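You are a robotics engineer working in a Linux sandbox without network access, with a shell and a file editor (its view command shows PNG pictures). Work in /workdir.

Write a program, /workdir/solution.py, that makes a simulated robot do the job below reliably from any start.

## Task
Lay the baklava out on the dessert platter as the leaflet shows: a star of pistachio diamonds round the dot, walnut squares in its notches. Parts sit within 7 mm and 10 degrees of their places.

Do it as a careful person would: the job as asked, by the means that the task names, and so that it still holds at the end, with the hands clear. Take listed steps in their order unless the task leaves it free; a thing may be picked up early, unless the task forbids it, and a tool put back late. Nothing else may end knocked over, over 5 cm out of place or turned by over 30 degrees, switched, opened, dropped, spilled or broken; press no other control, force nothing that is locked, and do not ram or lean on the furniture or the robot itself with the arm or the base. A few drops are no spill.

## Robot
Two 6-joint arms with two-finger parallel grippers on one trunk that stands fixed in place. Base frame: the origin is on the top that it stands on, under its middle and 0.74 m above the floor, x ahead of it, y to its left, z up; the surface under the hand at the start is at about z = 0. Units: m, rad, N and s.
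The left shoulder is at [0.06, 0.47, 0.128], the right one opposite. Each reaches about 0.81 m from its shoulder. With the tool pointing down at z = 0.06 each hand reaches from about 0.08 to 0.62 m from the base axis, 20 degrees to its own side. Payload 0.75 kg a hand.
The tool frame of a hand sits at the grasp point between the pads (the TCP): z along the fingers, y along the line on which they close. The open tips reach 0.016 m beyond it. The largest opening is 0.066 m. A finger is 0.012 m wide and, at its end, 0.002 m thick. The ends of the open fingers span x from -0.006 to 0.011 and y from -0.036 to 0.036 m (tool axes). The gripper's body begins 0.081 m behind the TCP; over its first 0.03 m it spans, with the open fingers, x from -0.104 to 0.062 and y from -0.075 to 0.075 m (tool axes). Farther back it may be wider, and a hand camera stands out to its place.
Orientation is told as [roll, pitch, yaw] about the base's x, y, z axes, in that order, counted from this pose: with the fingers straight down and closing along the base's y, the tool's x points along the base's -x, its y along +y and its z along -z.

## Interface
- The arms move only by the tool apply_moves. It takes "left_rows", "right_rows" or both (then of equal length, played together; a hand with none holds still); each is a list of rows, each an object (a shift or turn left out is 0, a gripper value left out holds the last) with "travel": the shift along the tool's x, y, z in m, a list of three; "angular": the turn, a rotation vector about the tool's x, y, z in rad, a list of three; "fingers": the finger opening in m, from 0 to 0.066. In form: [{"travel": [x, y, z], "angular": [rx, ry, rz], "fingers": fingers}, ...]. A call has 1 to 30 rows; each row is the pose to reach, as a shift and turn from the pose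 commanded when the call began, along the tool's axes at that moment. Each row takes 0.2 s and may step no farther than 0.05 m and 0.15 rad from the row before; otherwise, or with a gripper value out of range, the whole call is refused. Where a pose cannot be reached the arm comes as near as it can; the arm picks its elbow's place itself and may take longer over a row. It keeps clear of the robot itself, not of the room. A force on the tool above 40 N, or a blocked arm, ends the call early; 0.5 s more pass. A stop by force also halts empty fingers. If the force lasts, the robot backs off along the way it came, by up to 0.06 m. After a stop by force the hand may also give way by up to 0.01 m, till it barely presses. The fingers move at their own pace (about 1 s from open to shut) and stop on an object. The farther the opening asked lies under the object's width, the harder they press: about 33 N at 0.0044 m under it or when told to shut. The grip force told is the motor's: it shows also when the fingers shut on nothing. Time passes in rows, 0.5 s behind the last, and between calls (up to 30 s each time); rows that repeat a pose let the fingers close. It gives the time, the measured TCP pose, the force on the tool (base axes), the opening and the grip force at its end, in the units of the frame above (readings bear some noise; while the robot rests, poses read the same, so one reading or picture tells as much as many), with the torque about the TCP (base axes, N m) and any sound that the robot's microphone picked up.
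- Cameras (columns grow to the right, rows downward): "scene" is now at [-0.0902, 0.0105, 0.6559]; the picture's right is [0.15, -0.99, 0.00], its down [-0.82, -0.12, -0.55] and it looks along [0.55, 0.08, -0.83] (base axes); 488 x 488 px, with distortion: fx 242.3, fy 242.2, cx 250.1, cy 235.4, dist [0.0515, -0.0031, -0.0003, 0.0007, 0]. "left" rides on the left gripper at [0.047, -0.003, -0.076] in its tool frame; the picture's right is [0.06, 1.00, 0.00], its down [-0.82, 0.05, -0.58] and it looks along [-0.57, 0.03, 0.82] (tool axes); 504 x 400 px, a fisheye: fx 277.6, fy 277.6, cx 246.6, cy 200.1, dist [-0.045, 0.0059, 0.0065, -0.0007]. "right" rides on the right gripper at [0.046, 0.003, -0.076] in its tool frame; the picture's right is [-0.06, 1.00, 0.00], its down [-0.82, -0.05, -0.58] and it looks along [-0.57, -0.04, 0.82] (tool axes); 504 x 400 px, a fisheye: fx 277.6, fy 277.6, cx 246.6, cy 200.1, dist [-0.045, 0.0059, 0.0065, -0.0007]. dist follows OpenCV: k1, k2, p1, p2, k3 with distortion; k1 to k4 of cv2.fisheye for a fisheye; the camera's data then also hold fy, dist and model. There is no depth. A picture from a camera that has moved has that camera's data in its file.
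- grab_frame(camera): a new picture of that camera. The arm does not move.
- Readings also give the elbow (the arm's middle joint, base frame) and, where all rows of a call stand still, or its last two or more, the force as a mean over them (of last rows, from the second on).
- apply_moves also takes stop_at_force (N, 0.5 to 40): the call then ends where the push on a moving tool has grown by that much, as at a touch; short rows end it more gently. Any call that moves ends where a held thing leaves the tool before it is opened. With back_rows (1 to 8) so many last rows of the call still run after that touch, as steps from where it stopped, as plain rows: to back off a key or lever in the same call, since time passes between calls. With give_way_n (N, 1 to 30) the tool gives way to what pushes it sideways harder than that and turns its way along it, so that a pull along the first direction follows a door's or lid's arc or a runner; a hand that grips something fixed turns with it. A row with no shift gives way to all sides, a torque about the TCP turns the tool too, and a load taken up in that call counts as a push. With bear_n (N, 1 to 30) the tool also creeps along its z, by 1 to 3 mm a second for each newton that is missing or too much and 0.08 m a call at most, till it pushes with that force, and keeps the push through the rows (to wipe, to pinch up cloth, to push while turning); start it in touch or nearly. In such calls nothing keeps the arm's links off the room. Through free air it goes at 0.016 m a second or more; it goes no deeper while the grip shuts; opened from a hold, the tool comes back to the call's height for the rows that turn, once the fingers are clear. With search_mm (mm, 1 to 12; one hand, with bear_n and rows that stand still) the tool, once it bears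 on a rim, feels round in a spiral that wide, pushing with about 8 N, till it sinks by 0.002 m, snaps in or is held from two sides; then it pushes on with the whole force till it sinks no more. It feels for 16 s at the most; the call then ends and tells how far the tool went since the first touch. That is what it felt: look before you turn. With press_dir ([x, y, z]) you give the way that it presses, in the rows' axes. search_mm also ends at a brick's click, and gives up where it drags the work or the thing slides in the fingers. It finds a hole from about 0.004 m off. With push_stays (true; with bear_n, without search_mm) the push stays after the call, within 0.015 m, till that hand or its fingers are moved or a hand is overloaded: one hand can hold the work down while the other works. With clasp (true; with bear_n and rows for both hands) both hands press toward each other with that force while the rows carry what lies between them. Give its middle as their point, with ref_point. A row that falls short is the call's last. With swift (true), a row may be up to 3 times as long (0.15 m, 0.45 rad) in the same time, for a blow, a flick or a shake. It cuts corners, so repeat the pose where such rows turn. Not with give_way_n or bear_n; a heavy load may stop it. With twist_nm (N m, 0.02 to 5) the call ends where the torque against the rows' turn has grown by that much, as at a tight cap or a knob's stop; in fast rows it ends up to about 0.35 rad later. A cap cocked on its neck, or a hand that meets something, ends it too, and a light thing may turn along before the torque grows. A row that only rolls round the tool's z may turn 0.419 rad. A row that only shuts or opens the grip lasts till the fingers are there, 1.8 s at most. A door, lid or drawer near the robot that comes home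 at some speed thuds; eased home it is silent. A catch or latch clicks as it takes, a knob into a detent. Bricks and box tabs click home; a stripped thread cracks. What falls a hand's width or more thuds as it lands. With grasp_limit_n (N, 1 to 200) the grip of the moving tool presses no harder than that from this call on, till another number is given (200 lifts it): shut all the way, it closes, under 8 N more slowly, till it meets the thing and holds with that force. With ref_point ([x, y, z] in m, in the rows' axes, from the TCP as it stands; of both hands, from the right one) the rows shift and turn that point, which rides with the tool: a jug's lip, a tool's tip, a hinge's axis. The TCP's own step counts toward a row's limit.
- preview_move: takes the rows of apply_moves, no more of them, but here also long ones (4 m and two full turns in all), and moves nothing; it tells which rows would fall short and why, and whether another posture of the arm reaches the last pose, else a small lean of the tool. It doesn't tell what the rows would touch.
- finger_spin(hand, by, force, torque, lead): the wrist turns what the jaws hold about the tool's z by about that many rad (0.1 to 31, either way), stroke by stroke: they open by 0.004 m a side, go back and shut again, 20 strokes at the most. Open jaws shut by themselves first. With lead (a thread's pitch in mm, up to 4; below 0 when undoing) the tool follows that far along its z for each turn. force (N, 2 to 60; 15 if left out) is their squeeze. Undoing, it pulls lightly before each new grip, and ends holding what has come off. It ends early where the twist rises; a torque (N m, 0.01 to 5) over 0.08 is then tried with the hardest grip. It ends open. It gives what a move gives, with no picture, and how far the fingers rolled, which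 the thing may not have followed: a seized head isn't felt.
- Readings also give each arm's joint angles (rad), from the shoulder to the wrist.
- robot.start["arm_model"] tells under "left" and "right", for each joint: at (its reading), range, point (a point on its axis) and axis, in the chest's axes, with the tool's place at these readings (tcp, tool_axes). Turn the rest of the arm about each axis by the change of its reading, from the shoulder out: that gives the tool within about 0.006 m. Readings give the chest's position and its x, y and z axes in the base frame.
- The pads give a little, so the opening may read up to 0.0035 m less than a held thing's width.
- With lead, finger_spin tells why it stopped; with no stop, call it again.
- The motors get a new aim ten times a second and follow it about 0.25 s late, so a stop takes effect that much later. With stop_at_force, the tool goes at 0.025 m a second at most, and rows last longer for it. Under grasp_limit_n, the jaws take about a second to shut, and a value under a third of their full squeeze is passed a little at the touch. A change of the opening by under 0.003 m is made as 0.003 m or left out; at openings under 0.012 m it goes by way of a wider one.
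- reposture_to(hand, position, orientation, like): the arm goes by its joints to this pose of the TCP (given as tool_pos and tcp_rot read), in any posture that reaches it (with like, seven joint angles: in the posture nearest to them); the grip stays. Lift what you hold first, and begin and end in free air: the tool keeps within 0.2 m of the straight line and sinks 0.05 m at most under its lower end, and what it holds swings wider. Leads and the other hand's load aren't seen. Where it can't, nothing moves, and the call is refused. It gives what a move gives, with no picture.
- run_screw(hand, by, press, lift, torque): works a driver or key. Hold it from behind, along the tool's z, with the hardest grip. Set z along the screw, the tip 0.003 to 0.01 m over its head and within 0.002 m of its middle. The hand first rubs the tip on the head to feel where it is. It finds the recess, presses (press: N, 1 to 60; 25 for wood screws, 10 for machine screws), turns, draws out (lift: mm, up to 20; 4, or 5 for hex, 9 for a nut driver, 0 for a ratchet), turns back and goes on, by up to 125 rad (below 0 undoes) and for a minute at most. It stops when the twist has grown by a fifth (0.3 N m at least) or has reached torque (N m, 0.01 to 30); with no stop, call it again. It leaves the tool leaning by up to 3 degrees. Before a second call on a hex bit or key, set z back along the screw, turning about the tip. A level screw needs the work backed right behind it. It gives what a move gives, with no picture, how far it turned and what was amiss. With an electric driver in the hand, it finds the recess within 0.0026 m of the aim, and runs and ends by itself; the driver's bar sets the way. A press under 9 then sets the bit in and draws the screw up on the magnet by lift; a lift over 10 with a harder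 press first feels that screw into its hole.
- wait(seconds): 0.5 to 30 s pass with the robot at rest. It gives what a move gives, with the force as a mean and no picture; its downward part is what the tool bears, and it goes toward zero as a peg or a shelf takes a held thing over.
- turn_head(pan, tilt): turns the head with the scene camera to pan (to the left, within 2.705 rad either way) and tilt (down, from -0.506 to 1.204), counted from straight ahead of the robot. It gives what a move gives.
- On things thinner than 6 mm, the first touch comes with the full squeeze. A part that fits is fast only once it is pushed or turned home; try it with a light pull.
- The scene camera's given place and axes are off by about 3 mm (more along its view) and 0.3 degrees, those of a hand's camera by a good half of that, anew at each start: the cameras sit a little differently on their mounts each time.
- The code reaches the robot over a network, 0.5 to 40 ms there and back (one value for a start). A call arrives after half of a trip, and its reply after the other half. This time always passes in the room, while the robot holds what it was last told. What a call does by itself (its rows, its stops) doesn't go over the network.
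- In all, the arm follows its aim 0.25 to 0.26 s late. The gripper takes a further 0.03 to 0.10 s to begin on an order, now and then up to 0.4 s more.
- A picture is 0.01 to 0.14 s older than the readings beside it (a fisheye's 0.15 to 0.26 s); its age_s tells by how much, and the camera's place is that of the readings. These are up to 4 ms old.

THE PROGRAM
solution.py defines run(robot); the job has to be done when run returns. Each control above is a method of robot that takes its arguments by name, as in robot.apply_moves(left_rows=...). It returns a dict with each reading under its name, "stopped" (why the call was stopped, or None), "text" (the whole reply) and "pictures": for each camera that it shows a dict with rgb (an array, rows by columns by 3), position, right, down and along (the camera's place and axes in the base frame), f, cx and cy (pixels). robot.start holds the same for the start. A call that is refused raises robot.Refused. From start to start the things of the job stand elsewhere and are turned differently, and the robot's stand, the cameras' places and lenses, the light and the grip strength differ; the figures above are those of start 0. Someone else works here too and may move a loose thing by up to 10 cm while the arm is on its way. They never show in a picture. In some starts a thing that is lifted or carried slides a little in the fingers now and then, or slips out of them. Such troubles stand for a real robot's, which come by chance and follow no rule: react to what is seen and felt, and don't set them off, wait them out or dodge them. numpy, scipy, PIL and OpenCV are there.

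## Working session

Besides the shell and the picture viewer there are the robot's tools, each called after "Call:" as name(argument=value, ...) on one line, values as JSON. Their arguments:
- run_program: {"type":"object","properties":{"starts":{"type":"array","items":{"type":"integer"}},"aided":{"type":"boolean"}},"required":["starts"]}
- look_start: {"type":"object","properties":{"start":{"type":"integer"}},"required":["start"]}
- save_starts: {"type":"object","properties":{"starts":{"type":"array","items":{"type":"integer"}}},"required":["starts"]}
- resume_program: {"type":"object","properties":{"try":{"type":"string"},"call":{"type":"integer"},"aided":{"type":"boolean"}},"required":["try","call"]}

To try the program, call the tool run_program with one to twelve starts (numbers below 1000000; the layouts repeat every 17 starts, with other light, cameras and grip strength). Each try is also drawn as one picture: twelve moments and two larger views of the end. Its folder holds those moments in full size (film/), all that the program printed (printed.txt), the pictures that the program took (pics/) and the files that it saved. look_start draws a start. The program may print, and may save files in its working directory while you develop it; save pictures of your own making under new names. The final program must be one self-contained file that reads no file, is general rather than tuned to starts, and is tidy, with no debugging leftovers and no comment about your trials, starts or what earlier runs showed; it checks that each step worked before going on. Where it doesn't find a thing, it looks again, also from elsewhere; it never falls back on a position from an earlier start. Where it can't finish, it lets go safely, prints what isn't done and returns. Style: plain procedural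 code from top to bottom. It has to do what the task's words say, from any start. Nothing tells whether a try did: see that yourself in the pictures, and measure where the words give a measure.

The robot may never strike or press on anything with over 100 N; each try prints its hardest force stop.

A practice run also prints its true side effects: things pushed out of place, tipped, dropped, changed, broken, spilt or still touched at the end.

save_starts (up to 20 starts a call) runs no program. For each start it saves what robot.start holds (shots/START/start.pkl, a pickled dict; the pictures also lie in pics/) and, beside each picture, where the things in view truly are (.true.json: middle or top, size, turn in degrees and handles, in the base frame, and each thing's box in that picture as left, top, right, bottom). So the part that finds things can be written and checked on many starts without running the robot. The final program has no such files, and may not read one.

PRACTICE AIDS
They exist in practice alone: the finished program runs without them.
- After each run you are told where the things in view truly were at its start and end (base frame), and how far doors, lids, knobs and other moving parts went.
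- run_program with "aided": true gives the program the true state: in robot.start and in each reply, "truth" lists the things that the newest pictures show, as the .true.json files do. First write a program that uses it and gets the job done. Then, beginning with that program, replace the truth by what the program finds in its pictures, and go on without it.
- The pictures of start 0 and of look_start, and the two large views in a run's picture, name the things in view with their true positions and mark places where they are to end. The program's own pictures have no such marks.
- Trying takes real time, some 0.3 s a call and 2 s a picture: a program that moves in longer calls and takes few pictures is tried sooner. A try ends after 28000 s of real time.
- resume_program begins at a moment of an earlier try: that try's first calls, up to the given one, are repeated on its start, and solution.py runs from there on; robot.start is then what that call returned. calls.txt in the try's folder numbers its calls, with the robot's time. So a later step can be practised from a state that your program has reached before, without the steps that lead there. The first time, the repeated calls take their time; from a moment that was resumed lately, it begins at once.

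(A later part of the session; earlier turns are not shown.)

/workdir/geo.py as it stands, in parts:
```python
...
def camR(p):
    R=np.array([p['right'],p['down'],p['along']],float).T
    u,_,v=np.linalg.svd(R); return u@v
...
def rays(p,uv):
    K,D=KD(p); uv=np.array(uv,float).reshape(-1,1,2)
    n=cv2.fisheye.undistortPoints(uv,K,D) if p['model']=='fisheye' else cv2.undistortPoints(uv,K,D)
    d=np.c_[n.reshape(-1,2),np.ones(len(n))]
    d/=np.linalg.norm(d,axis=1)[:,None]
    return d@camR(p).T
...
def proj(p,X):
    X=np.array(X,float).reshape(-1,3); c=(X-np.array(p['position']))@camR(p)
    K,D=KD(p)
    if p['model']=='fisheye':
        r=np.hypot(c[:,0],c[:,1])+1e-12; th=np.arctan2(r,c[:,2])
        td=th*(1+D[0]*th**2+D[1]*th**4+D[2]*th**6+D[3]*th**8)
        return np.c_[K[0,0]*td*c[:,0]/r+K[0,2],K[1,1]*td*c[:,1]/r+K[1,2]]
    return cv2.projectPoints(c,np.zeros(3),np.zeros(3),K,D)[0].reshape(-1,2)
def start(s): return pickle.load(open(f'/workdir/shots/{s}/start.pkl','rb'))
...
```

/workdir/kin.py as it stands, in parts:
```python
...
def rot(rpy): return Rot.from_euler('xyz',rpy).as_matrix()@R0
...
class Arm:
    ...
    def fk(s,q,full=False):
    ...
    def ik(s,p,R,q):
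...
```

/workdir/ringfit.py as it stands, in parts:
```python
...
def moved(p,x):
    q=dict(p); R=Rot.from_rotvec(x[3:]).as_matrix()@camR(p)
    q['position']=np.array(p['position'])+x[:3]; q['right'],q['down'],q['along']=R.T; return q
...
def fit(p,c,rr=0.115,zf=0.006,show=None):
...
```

View /workdir/v/a.png

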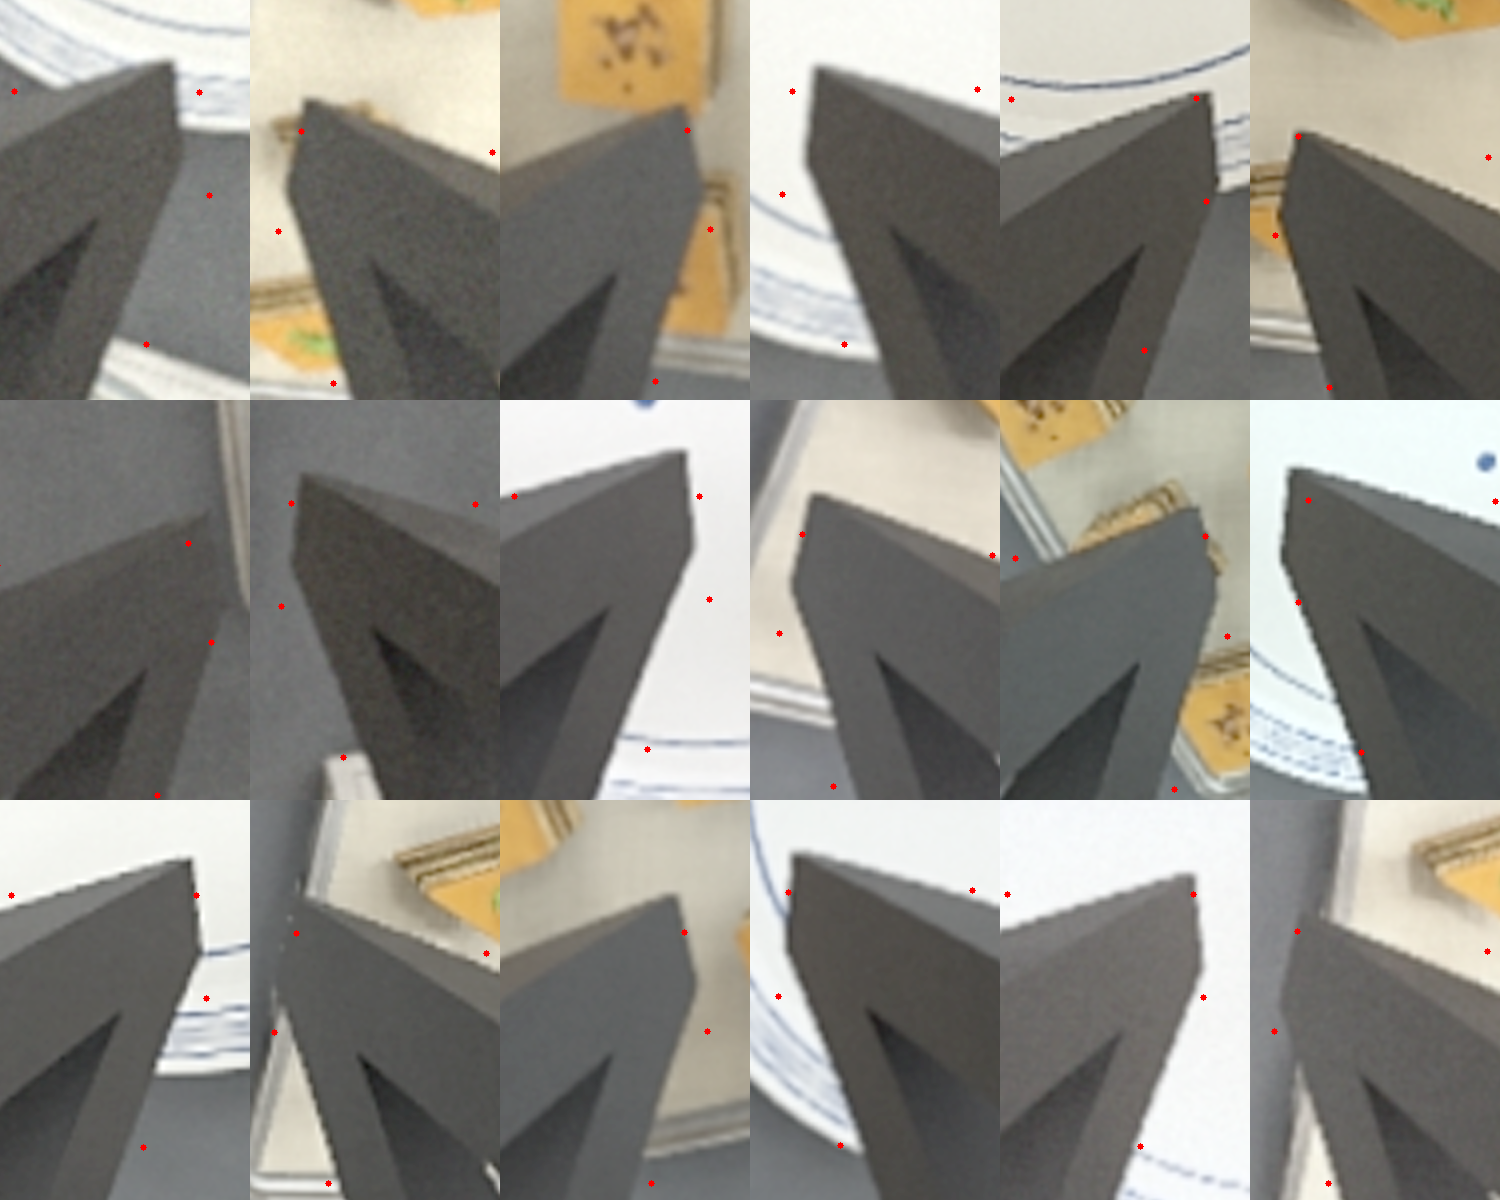

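```bash
cd /workdir; cat > m6.py <<'EOF'
from ringfit import *
from kin import rot
from scipy.ndimage import gaussian_filter1d
S=[];Rm={'left':[],'right':[]};tm={'left':[],'right':[]}
for s in range(17):
    d=start(s)
    for h in ('left','right'):
        p=d['pictures'][h]; t=np.array(d[h+'_tool_pos']); R=rot(d[h+'_tcp_rot'])
        Rm[h].append(Rot.from_matrix(R.T@camR(p)).as_rotvec()); tm[h].append(R.T@(p['position']-t)); S.append((h,p))
for h in Rm: print(h,np.mean(Rm[h],0).round(4),(np.mean(tm[h],0)*1000).round(2),(np.std(tm[h],0)*1000).round(2))
def cam(h,p,dt):
    q=dict(p); q['right'],q['down'],q['along']=Rot.from_rotvec(np.mean(Rm[h],0)).as_matrix().T; q['position']=np.mean(tm[h],0)+dt; return q
def pts(g): # O,A,B,I
    return np.array([[g[3],0.042,-0.004],[g[0],0.033+g[5],g[2]],[g[0],0.033,g[2]],[g[1],0.033,g[2]],[g[4],0.0338,-0.004]])
SEG=[(0,1),(2,3),(3,4)]
def meas(q,g,win):
    gr=q['rgb'].astype('f4').max(2); out=[]
    for sg in (-1,1):
        P=pts(g)*[1,sg,1]
        for a,b in SEG:
            t=np.linspace(0.2,0.85,12); u=proj(q,P[a]+t[:,None]*(P[b]-P[a])); e=u[-1]-u[0]; n=np.array([-e[1],e[0]])/np.linalg.norm(e)*sg
            s=np.arange(-win,win,0.1); m=u[:,None]+s[None,:,None]*n
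            v=map_coordinates(gr,[m[...,1],m[...,0]],order=1); d=gaussian_filter1d(v,6,axis=1,order=1); j=d.argmax(1)
            ok=(d.max(1)>3)&(j>2)&(j<len(s)-3); out.append((sg,a,b,rays(q,m[np.arange(12),j])[ok]))
    return out
def resid(M,pos,g):
    r=[]
    for sg,a,b,d in M:
        P=pts(g)*[1,sg,1]-pos; n=np.cross(P[a],P[b]); r.append(d@n/np.linalg.norm(n)*277)
    return np.concatenate(r)
g=np.array([0.0085,-0.001,0.016,0.016,-0.006,0.0012]); T=np.zeros((34,3))
for win in (9,6,4,2.5,2):
    M=[meas(cam(h,p,T[i]),g,win) for i,(h,p) in enumerate(S)]
    def res(x):
        T=x[6:].reshape(-1,3); return np.concatenate([resid(M[i],np.mean(tm[S[i][0]],0)+T[i],x[:6]) for i in range(34)]+[T.ravel()*300,[(x[5]-0.0012)*1e4]])
    o=least_squares(res,np.r_[g,T.ravel()],loss='soft_l1',f_scale=0.3,x_scale=0.001,max_nfev=12); g=o.x[:6]; T=o.x[6:].reshape(-1,3)
    print((g*1000).round(2),np.median(abs(o.fun)),len(o.fun))
print(np.c_[(T*1000).round(1),[sum(len(m[3]) for m in k) for k in M]].T); print(T.std(0)*1000)
EOF
python3 m6.py
cat > m7.py <<'EOF'
from ringfit import *
out=[];prof=[]
for run,idx in (('004_start9',None),('005_start9',None),('004_start15',None)):
    D=pickle.load(open(f'runs/{run}/log.pkl','rb'))
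    for i,l in enumerate(D['log']):
        h=l['hand']
        if l['kind']!='pic' or h=='scene': continue
        p=l['r']['pictures'][h]; pl=[t for t in l['r']['truth'] if 'platter' in t['name']]
        if not pl or np.linalg.norm(p['position'][:2]-pl[0]['centre'][:2])>0.15 or p['along'][2]>-0.7: continue
        c=pl[0]['centre']; f=fit(p,c,zf=0.008)
        if f is None or f[1]<90: continue
        q=moved(p,f[0]); a=np.radians(np.arange(1440)*0.25); rr=np.arange(0.126,0.154,0.0005)
        row=[]
        for z in (0.012,0.014,0.016,0.018):
            X=np.stack([c[0]+rr[:,None]*np.cos(a),c[1]+rr[:,None]*np.sin(a),z+0*rr[:,None]+0*a],-1)
            m=proj(q,X).reshape(len(rr),-1,2).astype('f4')
            im=cv2.remap(p['rgb'].astype('f4'),m[...,0],m[...,1],cv2.INTER_LINEAR)
            v=im[...,0]; ok=np.median(im[10:40,:,2],axis=0)>110; ok=cv2.erode(ok[None].astype('u1'),np.ones((1,15),'u1'))[0]>0
            v=v/(np.median(im[10:40,ok,0])); v=v-cv2.blur(v,(30,1))
            F=(v*ok*np.exp(-48j*a)).sum(1)/ok.sum()
            row.append(np.abs(F[8:42]).sum())
            if z==0.016: F0=F
        prof.append(F0)
        print(run,i,h,round(l['read'][h+'_tcp_rot'][2],2),np.round(row,3),(np.degrees(np.angle(F0[[14,18,22,26,30,34]]))/48).round(2))
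F=np.array(prof); ref=F[2]; A=(F*np.exp(-1j*np.angle(F@ref.conj()))[:,None]).mean(0)
for r,x in zip(rr,A): print(round(r,4),round(abs(x),3),round(np.degrees(np.angle(x))),end=' | ')
EOF
python3 m7.py
```

```text
left [-0.4901 -0.4614  1.4595] [ 46.46  -2.78 -76.03] [0.22 0.19 0.17]
right [-0.4691 -0.4979  1.5745] [ 46.63   3.03 -75.75] [0.66 0.89 0.16]
[ 8.95 -1.08 16.02 13.32 -5.97  1.2 ] 0.17869655586884825 1787
[ 8.83 -1.26 15.45 12.9  -6.05  1.21] 0.14103714181953853 1815
[ 8.82 -1.26 15.45 12.91 -6.05  1.21] 0.12518709544354983 1814
[ 8.82 -1.25 15.46 12.9  -6.05  1.21] 0.11140447478936019 1802
[ 8.82 -1.26 15.45 12.9  -6.04  1.21] 0.10941520657884114 1799
[[-1.6 -1.1  1.9 -0.  -1.9  1.4 -0.1 -1.5  1.7  0.4  1.2 -0.4 -0.8 -1.6  0.7  0.2  0.  -0.  -0.7  2.1  1.4 -2.5  0.2 -2.8  2.4 -2.7 -2.2  0.6  0.5  1.4  1.1 -0.2 -1.7  2.3]
 [ 1.1 -0.5  0.2 -0.   0.3 -0.   0.5  0.7  0.2  0.2  0.2  0.7 -0.3  0.3  0.6 -0.3 -0.8  0.  -0.5  0.6  0.2 -0.2  0.1  0.   0.1 -0.1 -0.3  0.3  1.1 -0.2  0.3  1.1  1.9 -0.8]
 [ 1.7  1.7 -5.7  0.   0.5 -4.3 -2.1 -0.9 -2.7  0.1 -1.2 -1.  -0.9  0.2 -0.   2.5  0.3 -0.   0.4 -2.1 -1.5  2.9  0.4  3.1 -5.5  0.3  0.9  0.5  0.2 -0.6  0.4 -1.6  0.7 -5.9]
 [49.  45.  31.   0.  72.  63.  59.  65.  36.   8.  53.  62.  58.  69.  71.  72.  24.   0.  62.  36.  41.  26.  72.  71.  72.  21.  66.  49.  57.  59.  61.  66.  64.  36. ]]
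[1.47474195 0.55866672 2.1843732 ]
004_start9 18 left -0.9 [0.187 0.179 0.171 0.147] [ 1.19 -3.34 -3.6  -3.21 -0.43  3.15]
004_start9 20 left -0.9 [0.193 0.198 0.23  0.237] [ 2.09  1.61  2.07 -0.05 -0.82  2.58]
004_start9 22 left -0.9 [0.163 0.152 0.179 0.229] [-2.01 -1.3  -3.61 -0.83  2.01 -2.58]
004_start9 26 left -1.51 [0.236 0.271 0.327 0.338] [ 0.79 -2.48 -1.91 -3.41 -1.77 -3.71]
004_start9 28 left -0.01 [0.279 0.23  0.263 0.257] [ 2.83  1.27  1.85  1.52  2.89 -2.34]
004_start9 34 left -0.9 [0.236 0.188 0.228 0.254] [-1.87 -1.01 -3.47 -1.13 -1.16 -1.98]
004_start9 37 left -0.9 [0.224 0.182 0.229 0.25 ] [-1.86 -1.02 -2.99 -1.19 -1.03 -2.18]
004_start9 43 left -0.9 [0.224 0.267 0.29  0.278] [-2.59  2.63  3.57 -1.24 -3.04  3.57]
004_start9 50 left -0.9 [0.219 0.189 0.212 0.202] [-1.77 -2.   -2.44 -0.74 -0.7  -2.66]
004_start9 56 left -0.9 [0.235 0.191 0.158 0.217] [-2.67  2.77  3.16  1.29 -0.77 -3.51]
004_start9 63 left -0.9 [0.246 0.213 0.259 0.22 ] [-1.87 -1.24 -3.39 -0.75 -0.58 -2.27]
004_start9 69 left -0.9 [0.228 0.213 0.211 0.214] [-2.13 -1.    3.26 -2.95 -0.99 -1.48]
004_start9 76 left -0.9 [0.183 0.173 0.18  0.224] [-2.   -2.54  3.69 -1.07 -0.93 -3.44]
004_start9 93 right 0.89 [0.199 0.196 0.216 0.195] [ 2.09 -2.34 -1.01 -2.71  2.5  -3.25]
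004_start9 95 right 0.89 [0.251 0.247 0.224 0.196] [ 2.29  1.54  3.08 -1.87 -0.51 -3.27]
004_start9 97 right 0.9 [0.321 0.263 0.303 0.278] [-1.06  2.72 -3.57  2.01  2.69 -3.59]
004_start9 101 right 1.5 [0.24  0.238 0.281 0.348] [ 3.26 -3.44  3.61 -3.68  3.49  3.74]
004_start9 109 right 0.9 [0.316 0.22  0.284 0.307] [-1.25  1.52  3.74  2.89 -0.65 -2.67]
004_start9 112 right 0.9 [0.33  0.238 0.313 0.266] [-0.2   1.66 -3.63  3.49 -0.09 -3.14]
004_start9 118 right 0.9 [0.233 0.224 0.249 0.28 ] [-1.7   2.64 -2.99  0.71 -2.23 -1.15]
004_start9 125 right 0.9 [0.339 0.241 0.282 0.283] [-0.69  1.54 -3.65  1.22 -1.23 -3.24]
004_start9 131 right 0.9 [0.317 0.248 0.232 0.224] [ 0.3  -0.14  3.71 -3.69  1.   -1.1 ]
004_start9 138 right 0.9 [0.33  0.225 0.264 0.247] [-0.7   0.01 -3.38  3.26 -0.25 -3.65]
004_start9 144 right 0.9 [0.247 0.266 0.232 0.214] [-0.45 -0.75 -3.11 -3.23  1.98 -2.54]
004_start9 151 right 0.9 [0.27  0.197 0.236 0.269] [-0.63  0.48 -3.3  -1.45  0.29 -2.98]
005_start9 39 left -0.91 [0.3   0.311 0.335 0.366] [-3.19  2.91  3.04 -1.48  3.07  2.98]
005_start9 41 left -0.91 [0.271 0.307 0.346 0.323] [-3.2   3.01  2.94  3.21  3.51  0.11]
005_start9 43 left -0.91 [0.285 0.312 0.31  0.353] [-3.25  2.99  2.95  2.29  3.43 -0.3 ]
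005_start9 45 left -0.9 [0.25  0.31  0.372 0.355] [-3.38  2.34  2.62  0.54  3.3   0.67]
005_start9 47 left -0.9 [0.214 0.33  0.303 0.269] [-2.15  1.25  1.5  -0.12  3.65 -2.96]
005_start9 49 left -0.9 [0.189 0.241 0.278 0.287] [-2.74  2.46  3.58 -1.1  -3.   -2.13]
005_start9 51 left -0.9 [0.143 0.114 0.074 0.081] [-2.92  2.61 -1.24 -0.18  2.76  1.85]
005_start9 53 left -0.89 [0.205 0.188 0.168 0.167] [ 2.62  1.42  0.28 -3.59  2.93 -0.03]
005_start9 55 left -0.3 [0.221 0.233 0.232 0.236] [1.99 1.39 0.92 2.61 3.57 1.04]
005_start9 57 left -1.49 [0.223 0.174 0.193 0.201] [ 2.04  3.64  2.98  2.38 -1.03  1.77]
005_start9 74 right 0.89 [0.42  0.502 0.4   0.44 ] [ 0.65  2.41 -0.37  0.54  3.44  1.42]
005_start9 76 right 0.89 [0.458 0.574 0.551 0.529] [ 1.43  2.11  0.05 -2.81  3.39  1.21]
005_start9 78 right 0.89 [0.408 0.493 0.64  0.475] [1.41 2.88 0.12 2.02 3.32 0.81]
005_start9 80 right 0.9 [0.383 0.438 0.54  0.414] [ 1.27  2.76 -0.04  1.48  2.95  0.82]
005_start9 82 right 0.9 [0.442 0.505 0.571 0.455] [1.69 2.55 0.27 2.04 3.47 0.63]
005_start9 84 right 0.9 [0.404 0.494 0.557 0.449] [ 1.8   3.01  0.16  1.75 -3.57  0.71]
005_start9 86 right 0.9 [0.332 0.494 0.446 0.481] [ 2.05  1.83  0.34  2.62 -3.37  0.97]
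005_start9 88 right 0.9 [0.21  0.213 0.283 0.291] [-0.63  2.33 -2.49  0.5   3.73  0.95]
005_start9 90 right 0.9 [0.246 0.213 0.301 0.29 ] [-1.44  2.82 -3.39  1.17 -3.64  1.92]
005_start9 92 right 0.9 [0.22  0.211 0.188 0.197] [ 3.01  2.68 -1.53 -3.29 -0.12 -3.54]
005_start9 94 right 0.9 [0.158 0.194 0.205 0.224] [ 1.32  2.26 -1.79  2.66  3.21  0.03]
005_start9 96 right 0.3 [0.269 0.263 0.231 0.215] [-0.79  0.98 -2.78  0.51  0.96 -3.12]
005_start9 98 right 1.49 [0.136 0.133 0.137 0.202] [ 3.66  0.2   2.79 -1.47  3.34 -2.4 ]
004_start15 18 left -0.89 [0.161 0.152 0.141 0.147] [ 2.86 -3.45  3.66 -3.41  1.81  3.74]
004_start15 20 left -0.89 [0.26  0.216 0.169 0.175] [0.63 0.21 3.22 3.05 0.35 3.24]
004_start15 22 left -0.89 [0.261 0.173 0.257 0.232] [-2.18  2.85  3.54 -0.36  0.79  3.69]
004_start15 26 left -1.5 [0.188 0.121 0.167 0.244] [ 0.98 -3.58 -1.66  0.08 -1.57  3.32]
004_start15 34 left -0.89 [0.289 0.247 0.242 0.253] [1.38 2.   2.85 3.46 1.99 1.94]
004_start15 37 left -0.89 [0.291 0.238 0.248 0.278] [2.06 1.49 2.84 3.51 1.02 2.13]
004_start15 43 left -0.89 [0.298 0.248 0.241 0.21 ] [ 3.17  1.04  0.86 -2.07 -2.98 -0.73]
004_start15 93 right 0.89 [0.251 0.205 0.167 0.169] [-0.05 -0.27 -1.48 -0.46 -0.54 -1.11]
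004_start15 95 right 0.9 [0.253 0.212 0.257 0.316] [-0.02  0.82  0.84  2.76  0.17  2.12]
004_start15 97 right 0.9 [0.3   0.323 0.303 0.259] [0.69 0.66 0.86 1.86 0.59 0.9 ]
004_start15 101 right 1.51 [0.305 0.328 0.344 0.379] [ 2.33  0.11  1.51  1.65 -0.72  1.51]
004_start15 109 right 0.89 [0.246 0.266 0.263 0.252] [ 0.34  0.53 -3.38 -0.97  0.64  1.11]
004_start15 112 right 0.89 [0.24  0.235 0.233 0.243] [ 0.18  0.7  -2.53  3.44  0.55  2.  ]
004_start15 125 right 0.89 [0.318 0.364 0.359 0.26 ] [ 1.88  0.86  0.81 -0.98  0.6   0.28]
004_start15 131 right 0.9 [0.322 0.333 0.337 0.324] [ 1.23  0.24 -0.81  3.67  1.59  0.81]
004_start15 138 right 0.9 [0.211 0.263 0.298 0.329] [ 0.57  0.59 -2.81 -2.59  0.35  2.05]
004_start15 144 right 0.9 [0.337 0.318 0.352 0.306] [ 0.34  0.61 -0.83 -0.39  0.28  0.6 ]
004_start15 151 right 0.9 [0.339 0.309 0.299 0.274] [ 0.64  0.89 -0.15 -2.82  1.08  0.42]
0.126 0.002 170 | 0.1265 0.002 -176 | 0.127 0.002 -170 | 0.1275 0.002 -156 | 0.128 0.002 -134 | 0.1285 0.004 -105 | 0.129 0.005 -91 | 0.1295 0.004 -86 | 0.13 0.001 -112 | 0.1305 0.002 116 | 0.131 0.002 120 | 0.1315 0.001 154 | 0.132 0.001 -155 | 0.1325 0.002 -127 | 0.133 0.004 -104 | 0.1335 0.006 -100 | 0.134 0.005 -105 | 0.1345 0.003 -121 | 0.135 0.002 -140 | 0.1355 0.002 -131 | 0.136 0.002 -128 | 0.1365 0.002 -149 | 0.137 0.003 -166 | 0.1375 0.003 -173 | 0.138 0.002 -172 | 0.1385 0.001 -138 | 0.139 0.001 -71 | 0.1395 0.001 -76 | 0.14 0.001 -76 | 0.1405 0.001 -100 | 0.141 0.001 -115 | 0.1415 0.001 -153 | 0.142 0.003 -173 | 0.1425 0.004 -166 | 0.143 0.003 -159 | 0.1435 0.002 -123 | 0.144 0.003 -73 | 0.1445 0.004 -62 | 0.145 0.004 -65 | 0.1455 0.005 -66 | 0.146 0.005 -68 | 0.1465 0.006 -71 | 0.147 0.006 -73 | 0.1475 0.006 -74 | 0.148 0.005 -76 | 0.1485 0.004 -77 | 0.149 0.002 -76 | 0.1495 0.001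 -70 | 0.15 0.0 -64 | 0.1505 0.0 -46 | 0.151 0.0 -9 | 0.1515 0.001 19 | 0.152 0.001 23 | 0.1525 0.001 24 | 0.153 0.001 34 | 0.1535 0.001 52 | 
```

```bash
cd /workdir; cat > m7.py <<'EOF'
from ringfit import *
out=[];spec=0
for run,idx in (('004_start9',None),('005_start9',None),('004_start15',None)):
    D=pickle.load(open(f'runs/{run}/log.pkl','rb'))
    for i,l in enumerate(D['log']):
        h=l['hand']
        if l['kind']!='pic' or h=='scene': continue
        p=l['r']['pictures'][h]; pl=[t for t in l['r']['truth'] if 'platter' in t['name']]
        if not pl or np.linalg.norm(p['position'][:2]-pl[0]['centre'][:2])>0.15 or p['along'][2]>-0.7: continue
        c=pl[0]['centre']; f=fit(p,c,zf=0.008)
        if f is None or f[1]<50: continue
        q=moved(p,f[0]); a=np.radians(np.arange(1440)*0.25); rr=np.arange(0.126,0.154,0.0004)
        z=0.015
        X=np.stack([c[0]+rr[:,None]*np.cos(a),c[1]+rr[:,None]*np.sin(a),z+0*rr[:,None]+0*a],-1)
        m=proj(q,X).reshape(len(rr),-1,2).astype('f4')
        im=cv2.remap(p['rgb'].astype('f4'),m[...,0],m[...,1],cv2.INTER_LINEAR)
        v=im[...,0]; ok=np.median(im[10:40,:,2],axis=0)>110; ok=cv2.erode(ok[None].astype('u1'),np.ones((1,15),'u1'))[0]>0
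        v=v/(np.median(im[10:40,ok,0])); v=v-cv2.blur(v,(60,1))
        spec=spec+(np.abs(np.fft.rfft(v*ok,axis=1))**2).sum(0)
        if (run,i) in [('004_start9',k) for k in (22,26,28,30,32,97,101,105)]+[('005_start9',k) for k in (49,86)]+[('004_start15',k) for k in (22,26,30,97,101,103)]: out.append(im[...,::-1])
k=np.argsort(-spec)[:14]; print(k,(spec[k]/spec.max()).round(2))
cv2.imwrite('v/a.png',np.clip((np.vstack(out)-90)*1.6,0,255))
EOF
python3 m7.py
```

```text
[ 0 56 32 11 57 24 10 31  9 21 22 29 34 53] [1.   0.62 0.46 0.39 0.32 0.28 0.27 0.27 0.27 0.25 0.25 0.24 0.24 0.24][ WARN:0@3.830] global loadsave.cpp:1063 imwrite_ Unsupported depth image for selected encoder is fallbacked to CV_8U.
```

View /workdir/v/a.png

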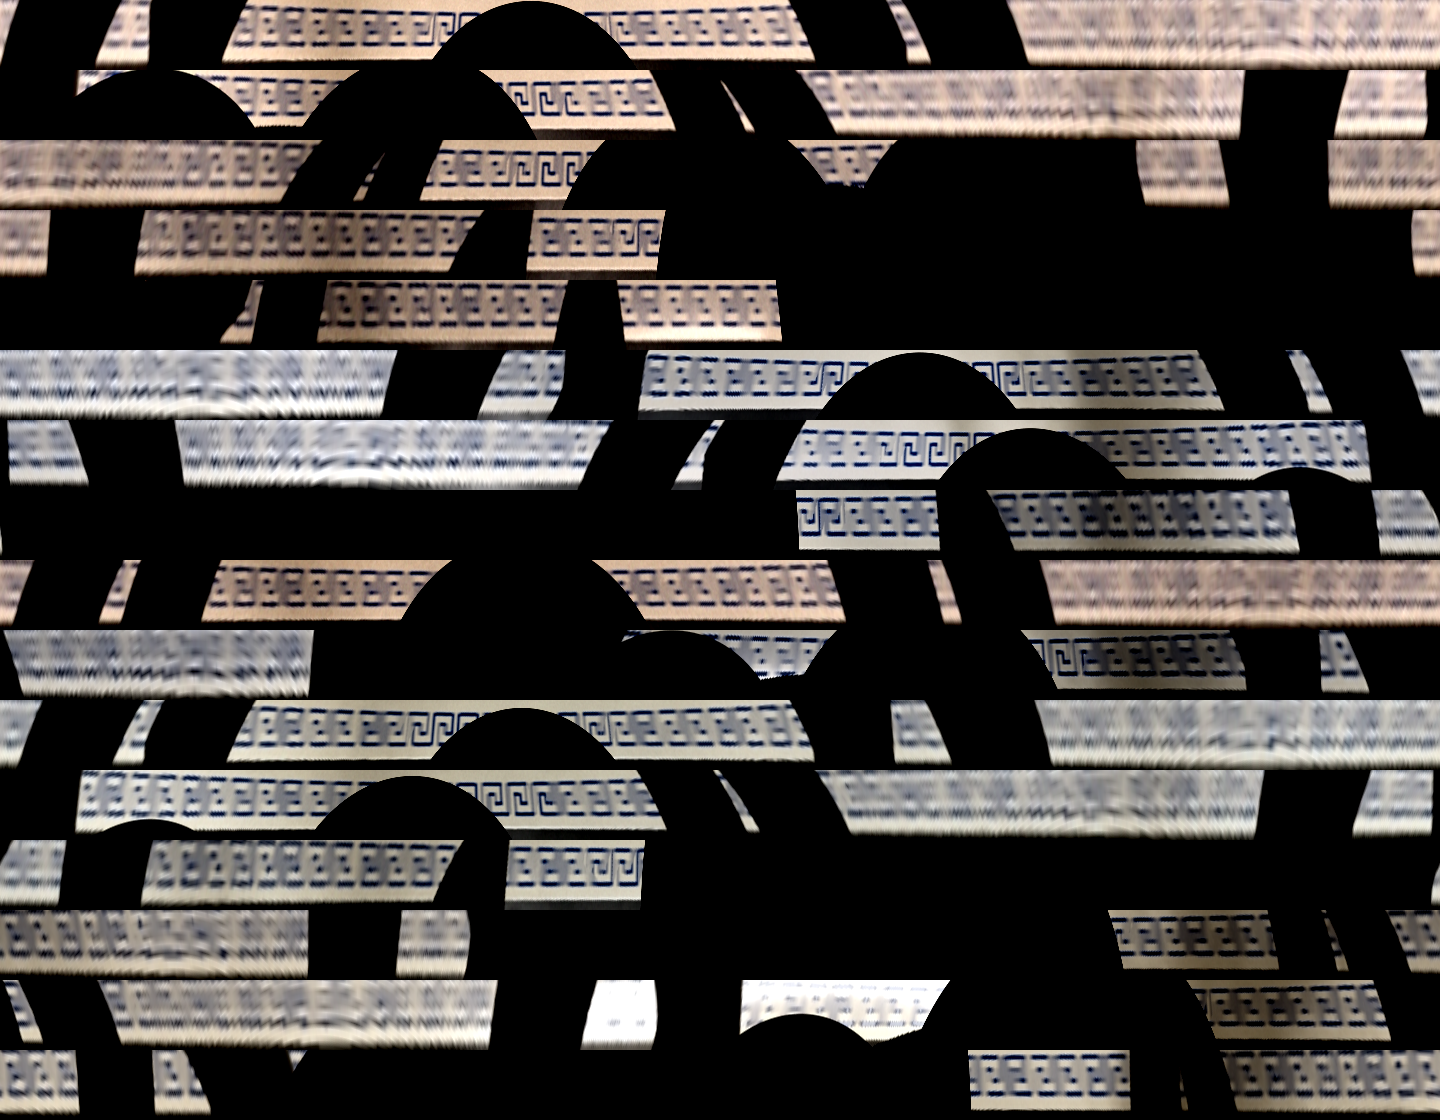

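```bash
cd /workdir; cat > m7.py <<'EOF'
from ringfit import *
rec=[]
a=np.radians(np.arange(896)*360/896); rr=np.arange(0.128,0.148,0.001)
for run in ('004_start9','005_start9','004_start15'):
    D=pickle.load(open(f'runs/{run}/log.pkl','rb'))
    for i,l in enumerate(D['log']):
        h=l['hand']
        if l['kind']!='pic' or h=='scene': continue
        p=l['r']['pictures'][h]; pl=[t for t in l['r']['truth'] if 'platter' in t['name']]
        if not pl or np.linalg.norm(p['position'][:2]-pl[0]['centre'][:2])>0.15 or p['along'][2]>-0.7: continue
        c=pl[0]['centre']; f=fit(p,c,zf=0.008)
        if f is None or f[1]<50: continue
        q=moved(p,f[0]); F={}
        for zi,(z0,sl) in enumerate([(0.013,0.3),(0.014,0.3),(0.015,0.3),(0.014,0.15),(0.014,0.45),(0.012,0.3)]):
            z=z0+sl*(rr-0.138)
            X=np.stack([c[0]+rr[:,None]*np.cos(a),c[1]+rr[:,None]*np.sin(a),z[:,None]+0*a],-1)
            m=proj(q,X).reshape(len(rr),-1,2).astype('f4')
            im=cv2.remap(p['rgb'].astype('f4'),m[...,0],m[...,1],cv2.INTER_LINEAR)
            v=im[...,0]; ok=im[...,2].min(0)>95; ok=cv2.erode(ok[None].astype('u1'),np.ones((1,17),'u1'))[0]>0
            v=v/(cv2.blur(v,(16,1))+1)-1
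            F[zi]=np.fft.rfft(v*ok,axis=1)/ok.sum()
        rec.append((run,i,h,l['read'][h+'_tcp_rot'][2],F))
for zi in range(6): print(zi,[round(np.mean([np.linalg.norm(r[4][zi][:,k]) for r in rec]),4) for k in (24,32,56,80,88,112)])
zi=1
T={}
for k in (56,32,24):
    A=np.array([r[4][zi][:,k] for r in rec]); u,s,v=np.linalg.svd(A,full_matrices=False); T[k]=v[0]; print(k,(s[:3]**2/(s**2).sum()).round(2))
    ph=np.angle(np.sum(A[:25]@v[0].conj())); T[k]=v[0]*np.exp(1j*ph)
    print(np.abs(T[k]).round(2)); print(np.degrees(np.angle(T[k])).round())
for r in rec[::2]:
    print(r[0],r[1],r[2],round(r[3],1),[(round(-np.degrees(np.angle(z))/k,2),round(abs(z),3)) for k in T for z in [complex(r[4][zi][:,k]@T[k].conj())]])
EOF
python3 m7.py | sed 's/np.float64//g'
```

```text
0 [(0.0224), (0.0465), (0.1636), (0.0385), (0.0558), (0.054)]
1 [(0.0172), (0.0404), (0.148), (0.0338), (0.0508), (0.0463)]
2 [(nan), (nan), (nan), (nan), (nan), (nan)]
3 [(0.0181), (0.0442), (0.1578), (0.036), (0.0526), (0.0494)]
4 [(nan), (nan), (nan), (nan), (nan), (nan)]
5 [(0.0187), (0.0408), (0.1622), (0.033), (0.0542), (0.0512)]
56 [0.84 0.1  0.03]
[0.01 0.06 0.21 0.39 0.2  0.16 0.04 0.22 0.23 0.07 0.18 0.26 0.09 0.15 0.11 0.67 0.19 0.01 0.   0.  ]
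[ 100.  101.  101.   96.   86.  -82.  -93.  100.   94.   25.    7.    5. -172. -174.   11.    5.    7.    4.   98.   24.]
32 [0.74 0.14 0.04]
[0.   0.03 0.09 0.22 0.22 0.15 0.22 0.35 0.42 0.42 0.39 0.3  0.19 0.17 0.16 0.12 0.02 0.   0.   0.01]
[ 147.   65.   45.   55.   56.   61.   56.   55.   54.   57.   55.   53.   60.   61.   52.    3.   10.  130. -123.   63.]
24 [0.59 0.13 0.09]
[0.01 0.03 0.1  0.37 0.32 0.13 0.14 0.14 0.23 0.06 0.17 0.29 0.07 0.12 0.08 0.69 0.11 0.01 0.02 0.01]
[ 171.   99.   75. -177. -163.   -1.   13. -179. -177.  104.  100.   94.  -81.  -75.   90.   93.   93. -165. -151.  -51.]
004_start9 18 left -0.9 [((0.12), 0.115), ((0.18), 0.031), ((6.94), 0.004)]
004_start9 22 left -0.9 [((-0.49), 0.125), ((-0.28), 0.038), ((-1.81), 0.01)]
004_start9 28 left -0.0 [((-0.1), 0.085), ((-0.18), 0.037), ((6.49), 0.004)]
004_start9 32 left 1.6 [((-0.28), 0.31), ((-0.16), 0.024), ((-5.76), 0.014)]
004_start9 37 left -0.9 [((-0.55), 0.116), ((-0.13), 0.031), ((0.43), 0.009)]
004_start9 50 left -0.9 [((-0.53), 0.118), ((-0.48), 0.033), ((0.29), 0.008)]
004_start9 63 left -0.9 [((-0.45), 0.128), ((0.03), 0.03), ((-0.84), 0.012)]
004_start9 76 left -0.9 [((-0.51), 0.119), ((-0.45), 0.033), ((-4.72), 0.002)]
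004_start9 95 right 0.9 [((0.55), 0.167), ((0.55), 0.034), ((5.61), 0.009)]
004_start9 101 right 1.5 [((0.21), 0.139), ((0.73), 0.025), ((-1.63), 0.019)]
004_start9 109 right 0.9 [((0.69), 0.157), ((0.76), 0.031), ((6.17), 0.01)]
004_start9 118 right 0.9 [((0.58), 0.167), ((0.83), 0.032), ((-0.64), 0.019)]
004_start9 131 right 0.9 [((0.36), 0.142), ((-0.14), 0.03), ((0.84), 0.013)]
004_start9 144 right 0.9 [((0.45), 0.151), ((0.36), 0.034), ((1.92), 0.01)]
005_start9 6 left -1.6 [((-0.33), 0.152), ((-0.2), 0.037), ((-3.7), 0.006)]
005_start9 41 left -0.9 [((-0.67), 0.081), ((-0.44), 0.041), ((-0.46), 0.01)]
005_start9 45 left -0.9 [((-0.63), 0.077), ((-0.99), 0.039), ((0.47), 0.021)]
005_start9 49 left -0.9 [((-0.3), 0.112), ((0.05), 0.028), ((2.36), 0.005)]
005_start9 53 left -0.9 [((0.55), 0.1), ((0.7), 0.036), ((-1.3), 0.003)]
005_start9 57 left -1.5 [((-0.05), 0.143), ((0.07), 0.03), ((-4.16), 0.005)]
005_start9 76 right 0.9 [((0.27), 0.09), ((0.33), 0.043), ((-1.15), 0.029)]
005_start9 80 right 0.9 [((0.22), 0.07), ((0.51), 0.041), ((2.5), 0.002)]
005_start9 84 right 0.9 [((0.09), 0.067), ((0.32), 0.036), ((-2.66), 0.001)]
005_start9 88 right 0.9 [((0.49), 0.101), ((0.28), 0.043), ((-2.54), 0.023)]
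005_start9 92 right 0.9 [((0.88), 0.129), ((0.92), 0.039), ((0.17), 0.029)]
005_start9 96 right 0.3 [((1.18), 0.272), ((1.45), 0.028), ((-0.59), 0.018)]
004_start15 18 left -0.9 [((-0.6), 0.134), ((-0.39), 0.033), ((-2.78), 0.004)]
004_start15 22 left -0.9 [((-0.71), 0.134), ((-0.56), 0.033), ((1.74), 0.012)]
004_start15 30 left 0.8 [((-0.42), 0.274), ((-0.43), 0.041), ((2.68), 0.007)]
004_start15 37 left -0.9 [((-0.68), 0.104), ((-0.44), 0.025), ((-0.21), 0.015)]
004_start15 93 right 0.9 [((2.11), 0.136), ((2.18), 0.034), ((-0.16), 0.009)]
004_start15 97 right 0.9 [((1.93), 0.112), ((2.27), 0.031), ((-6.1), 0.01)]
004_start15 103 right 0.0 [((1.48), 0.281), ((1.29), 0.039), ((4.59), 0.012)]
004_start15 112 right 0.9 [((1.93), 0.104), ((1.9), 0.039), ((1.06), 0.008)]
004_start15 131 right 0.9 [((2.03), 0.085), ((2.07), 0.038), ((-1.9), 0.005)]
004_start15 144 right 0.9 [((1.93), 0.101), ((2.05), 0.046), ((-0.47), 0.007)]/workdir/m7.py:21: RuntimeWarning: invalid value encountered in divide
  F[zi]=np.fft.rfft(v*ok,axis=1)/ok.sum()
```

```bash
cd /workdir; cat > m8.py <<'EOF'
from ringfit import *
from kin import *
from scipy.ndimage import gaussian_filter1d
Q=[]
for run in ('004_start9','005_start9','004_start15'):
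    D=pickle.load(open(f'runs/{run}/log.pkl','rb')); rel={'left':[],'right':[]}
    for i,l in enumerate(D['log']):
        h=l['hand']
        if l['kind']!='pic' or h=='scene': continue
        p=l['r']['pictures'][h]; R=rot(l['read'][h+'_tcp_rot'])
        rel[h].append(np.r_[R.T@(p['position']-l['read'][h+'_tool_pos'])*1000,np.degrees(Rot.from_matrix(R.T@camR(p)).as_rotvec())])
        pl=[t for t in l['r']['truth'] if 'platter' in t['name']]
        if not pl or np.linalg.norm(p['position'][:2]-pl[0]['centre'][:2])>0.15 or p['along'][2]>-0.7: continue
        c=pl[0]['centre']; f=fit(p,c,zf=0.008)
        if f is None or f[1]<90: continue
        q=moved(p,f[0]); q['position']=q['position']-[c[0],c[1],0]; Q.append((run,i,h,q))
    for h in rel: print(run,h,np.mean(rel[h],0).round(2),np.std(rel[h],0).round(2))
pickle.dump(Q,open('Q.pkl','wb'))
# outer edge: in the radial plane the ray has angle b; fit r*cos+z*sin = const + rho
rows=[]
a=np.linspace(0,2*np.pi,120,endpoint=False); u=np.c_[np.cos(a),np.sin(a),0*a]
for _,_,_,q in Q:
    g=q['rgb'].astype('f4').max(2); s=np.arange(0.146,0.158,0.0001)
    X=u[:,None]*s[None,:,None]+[0,0,0.015]; m=proj(q,X).reshape(120,-1,2); v=map_coordinates(g,[m[...,1],m[...,0]],order=1,cval=np.nan)
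    d=-gaussian_filter1d(v,5,axis=1,order=1); j=np.nan_to_num(d).argmax(1); ok=(v[:,10]>150)&(v[:,-1]<120)&np.isfinite(v).all(1)&(v[:,-1]>45)
    P=X[np.arange(120),j]; dv=P-q['position']; sl=(dv*u).sum(1)/-dv[:,2]
    rows+=list(np.c_[sl,s[j]][ok])
rows=np.array(rows)
for lo in np.arange(-0.2,2.6,0.2):
    k=(rows[:,0]>lo)&(rows[:,0]<lo+0.2)
    if k.sum()>10: print(round(lo+0.1,1),k.sum(),(np.percentile(rows[k,1],[25,50,75])*1000).round(2))
# friction
E=[]
for run in ('004_start9','005_start9','004_start15'):
    D=pickle.load(open(f'runs/{run}/log.pkl','rb')); arms={h:Arm(D['start'],h) for h in ('left','right')}; prev={}
    for l in D['log']:
        h=l['hand']
        if l['kind']=='pic': continue
        r=l['r']; q=np.array(r[h+'_joint angles'])[J]; a=arms[h]
        qm=a.ik(np.array(r[h+'_tool_pos']),rot(r[h+'_tcp_rot']),q); qc=a.ik(*l['cmd'][h],q)
        E.append(np.r_[qm-prev.get(h,qm),qm-qc,np.linalg.norm(a.fk(qm,True)[2][4,:2]-a.pt[0,:2])]); prev[h]=qm
E=np.array(E)
for j in range(6):
    for sg in (1,-1):
        for nm,k in (('small',(sg*E[:,j]>0.004)&(sg*E[:,j]<0.1)),('large',sg*E[:,j]>0.1)):
            if k.sum()>3:
                c=np.polyfit(E[k,12]-0.45,E[k,6+j]*1000,1); print(j,sg,nm,k.sum(),c.round(1),np.std(E[k,6+j]*1000-np.polyval(c,E[k,12]-0.45)).round(1))
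EOF
python3 m8.py
```

```text
004_start9 left [ 46.47  -2.64 -76.05 -28.11 -26.51  83.53] [0.19 0.17 0.16 0.05 0.06 0.04]
004_start9 right [ 46.03   3.26 -75.82 -26.81 -28.55  90.12] [0.59 0.34 0.14 0.07 0.06 0.03]
005_start9 left [ 46.47  -2.62 -76.09 -28.14 -26.5   83.52] [0.18 0.16 0.21 0.05 0.04 0.03]
005_start9 right [ 45.93   3.28 -75.73 -26.8  -28.55  90.14] [0.35 0.37 0.29 0.04 0.07 0.03]
004_start15 left [ 46.39  -2.96 -76.04 -28.07 -26.37  83.57] [0.27 0.16 0.14 0.07 0.04 0.05]
004_start15 right [ 46.95   2.03 -75.71 -26.92 -28.47  90.15] [0.75 0.43 0.16 0.07 0.05 0.04]
0.3 73 [149.4 149.6 149.6]
0.5 400 [149.5 149.6 149.7]
0.7 440 [149.6 149.7 149.9]
0.9 440 [149.7 149.9 150. ]
1.1 188 [149.9 150.  150.2]
1.3 144 [150.17 150.4  150.6 ]
1.5 245 [150.4 150.6 150.8]
1.7 211 [150.6 150.8 151. ]
1.9 292 [150.7 151.  151.3]
2.1 400 [151.  151.3 151.5]
2.3 499 [151.1  151.5  151.85]
2.5 214 [151.12 151.7  152.1 ]
0 1 small 19 [27.6 -6.5] 9.3
0 1 large 16 [17.1 -5.2] 6.4
0 -1 small 15 [1.4 1.8] 11.9
0 -1 large 14 [-9.6  2.7] 2.5
1 1 small 51 [25.3  6.6] 4.3
1 1 large 17 [26.8  5.6] 4.8
1 -1 small 20 [83.6 29.2] 2.3
1 -1 large 15 [74.1 29.3] 5.0
2 1 small 55 [5.2 4.1] 5.1
2 1 large 21 [9.3 4.8] 5.7
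2 -1 small 40 [13.  17.4] 5.2
2 -1 large 21 [11.  19.1] 5.0
3 1 small 7 [-13.    1.2] 1.5
3 -1 small 6 [-12.8  -5.4] 4.3
4 1 small 41 [-17.6  -1.2] 4.0
4 1 large 27 [10.5 -1.4] 3.8
4 -1 small 65 [-0.5  0.3] 3.3
4 -1 large 21 [-23.1   0.4] 4.5
5 1 small 18 [-6.1 -4.5] 5.9
5 1 large 42 [-9.2 -5.8] 4.6
5 -1 small 18 [14.5  4.6] 4.1
5 -1 large 26 [8.4 5. ] 4.9
```

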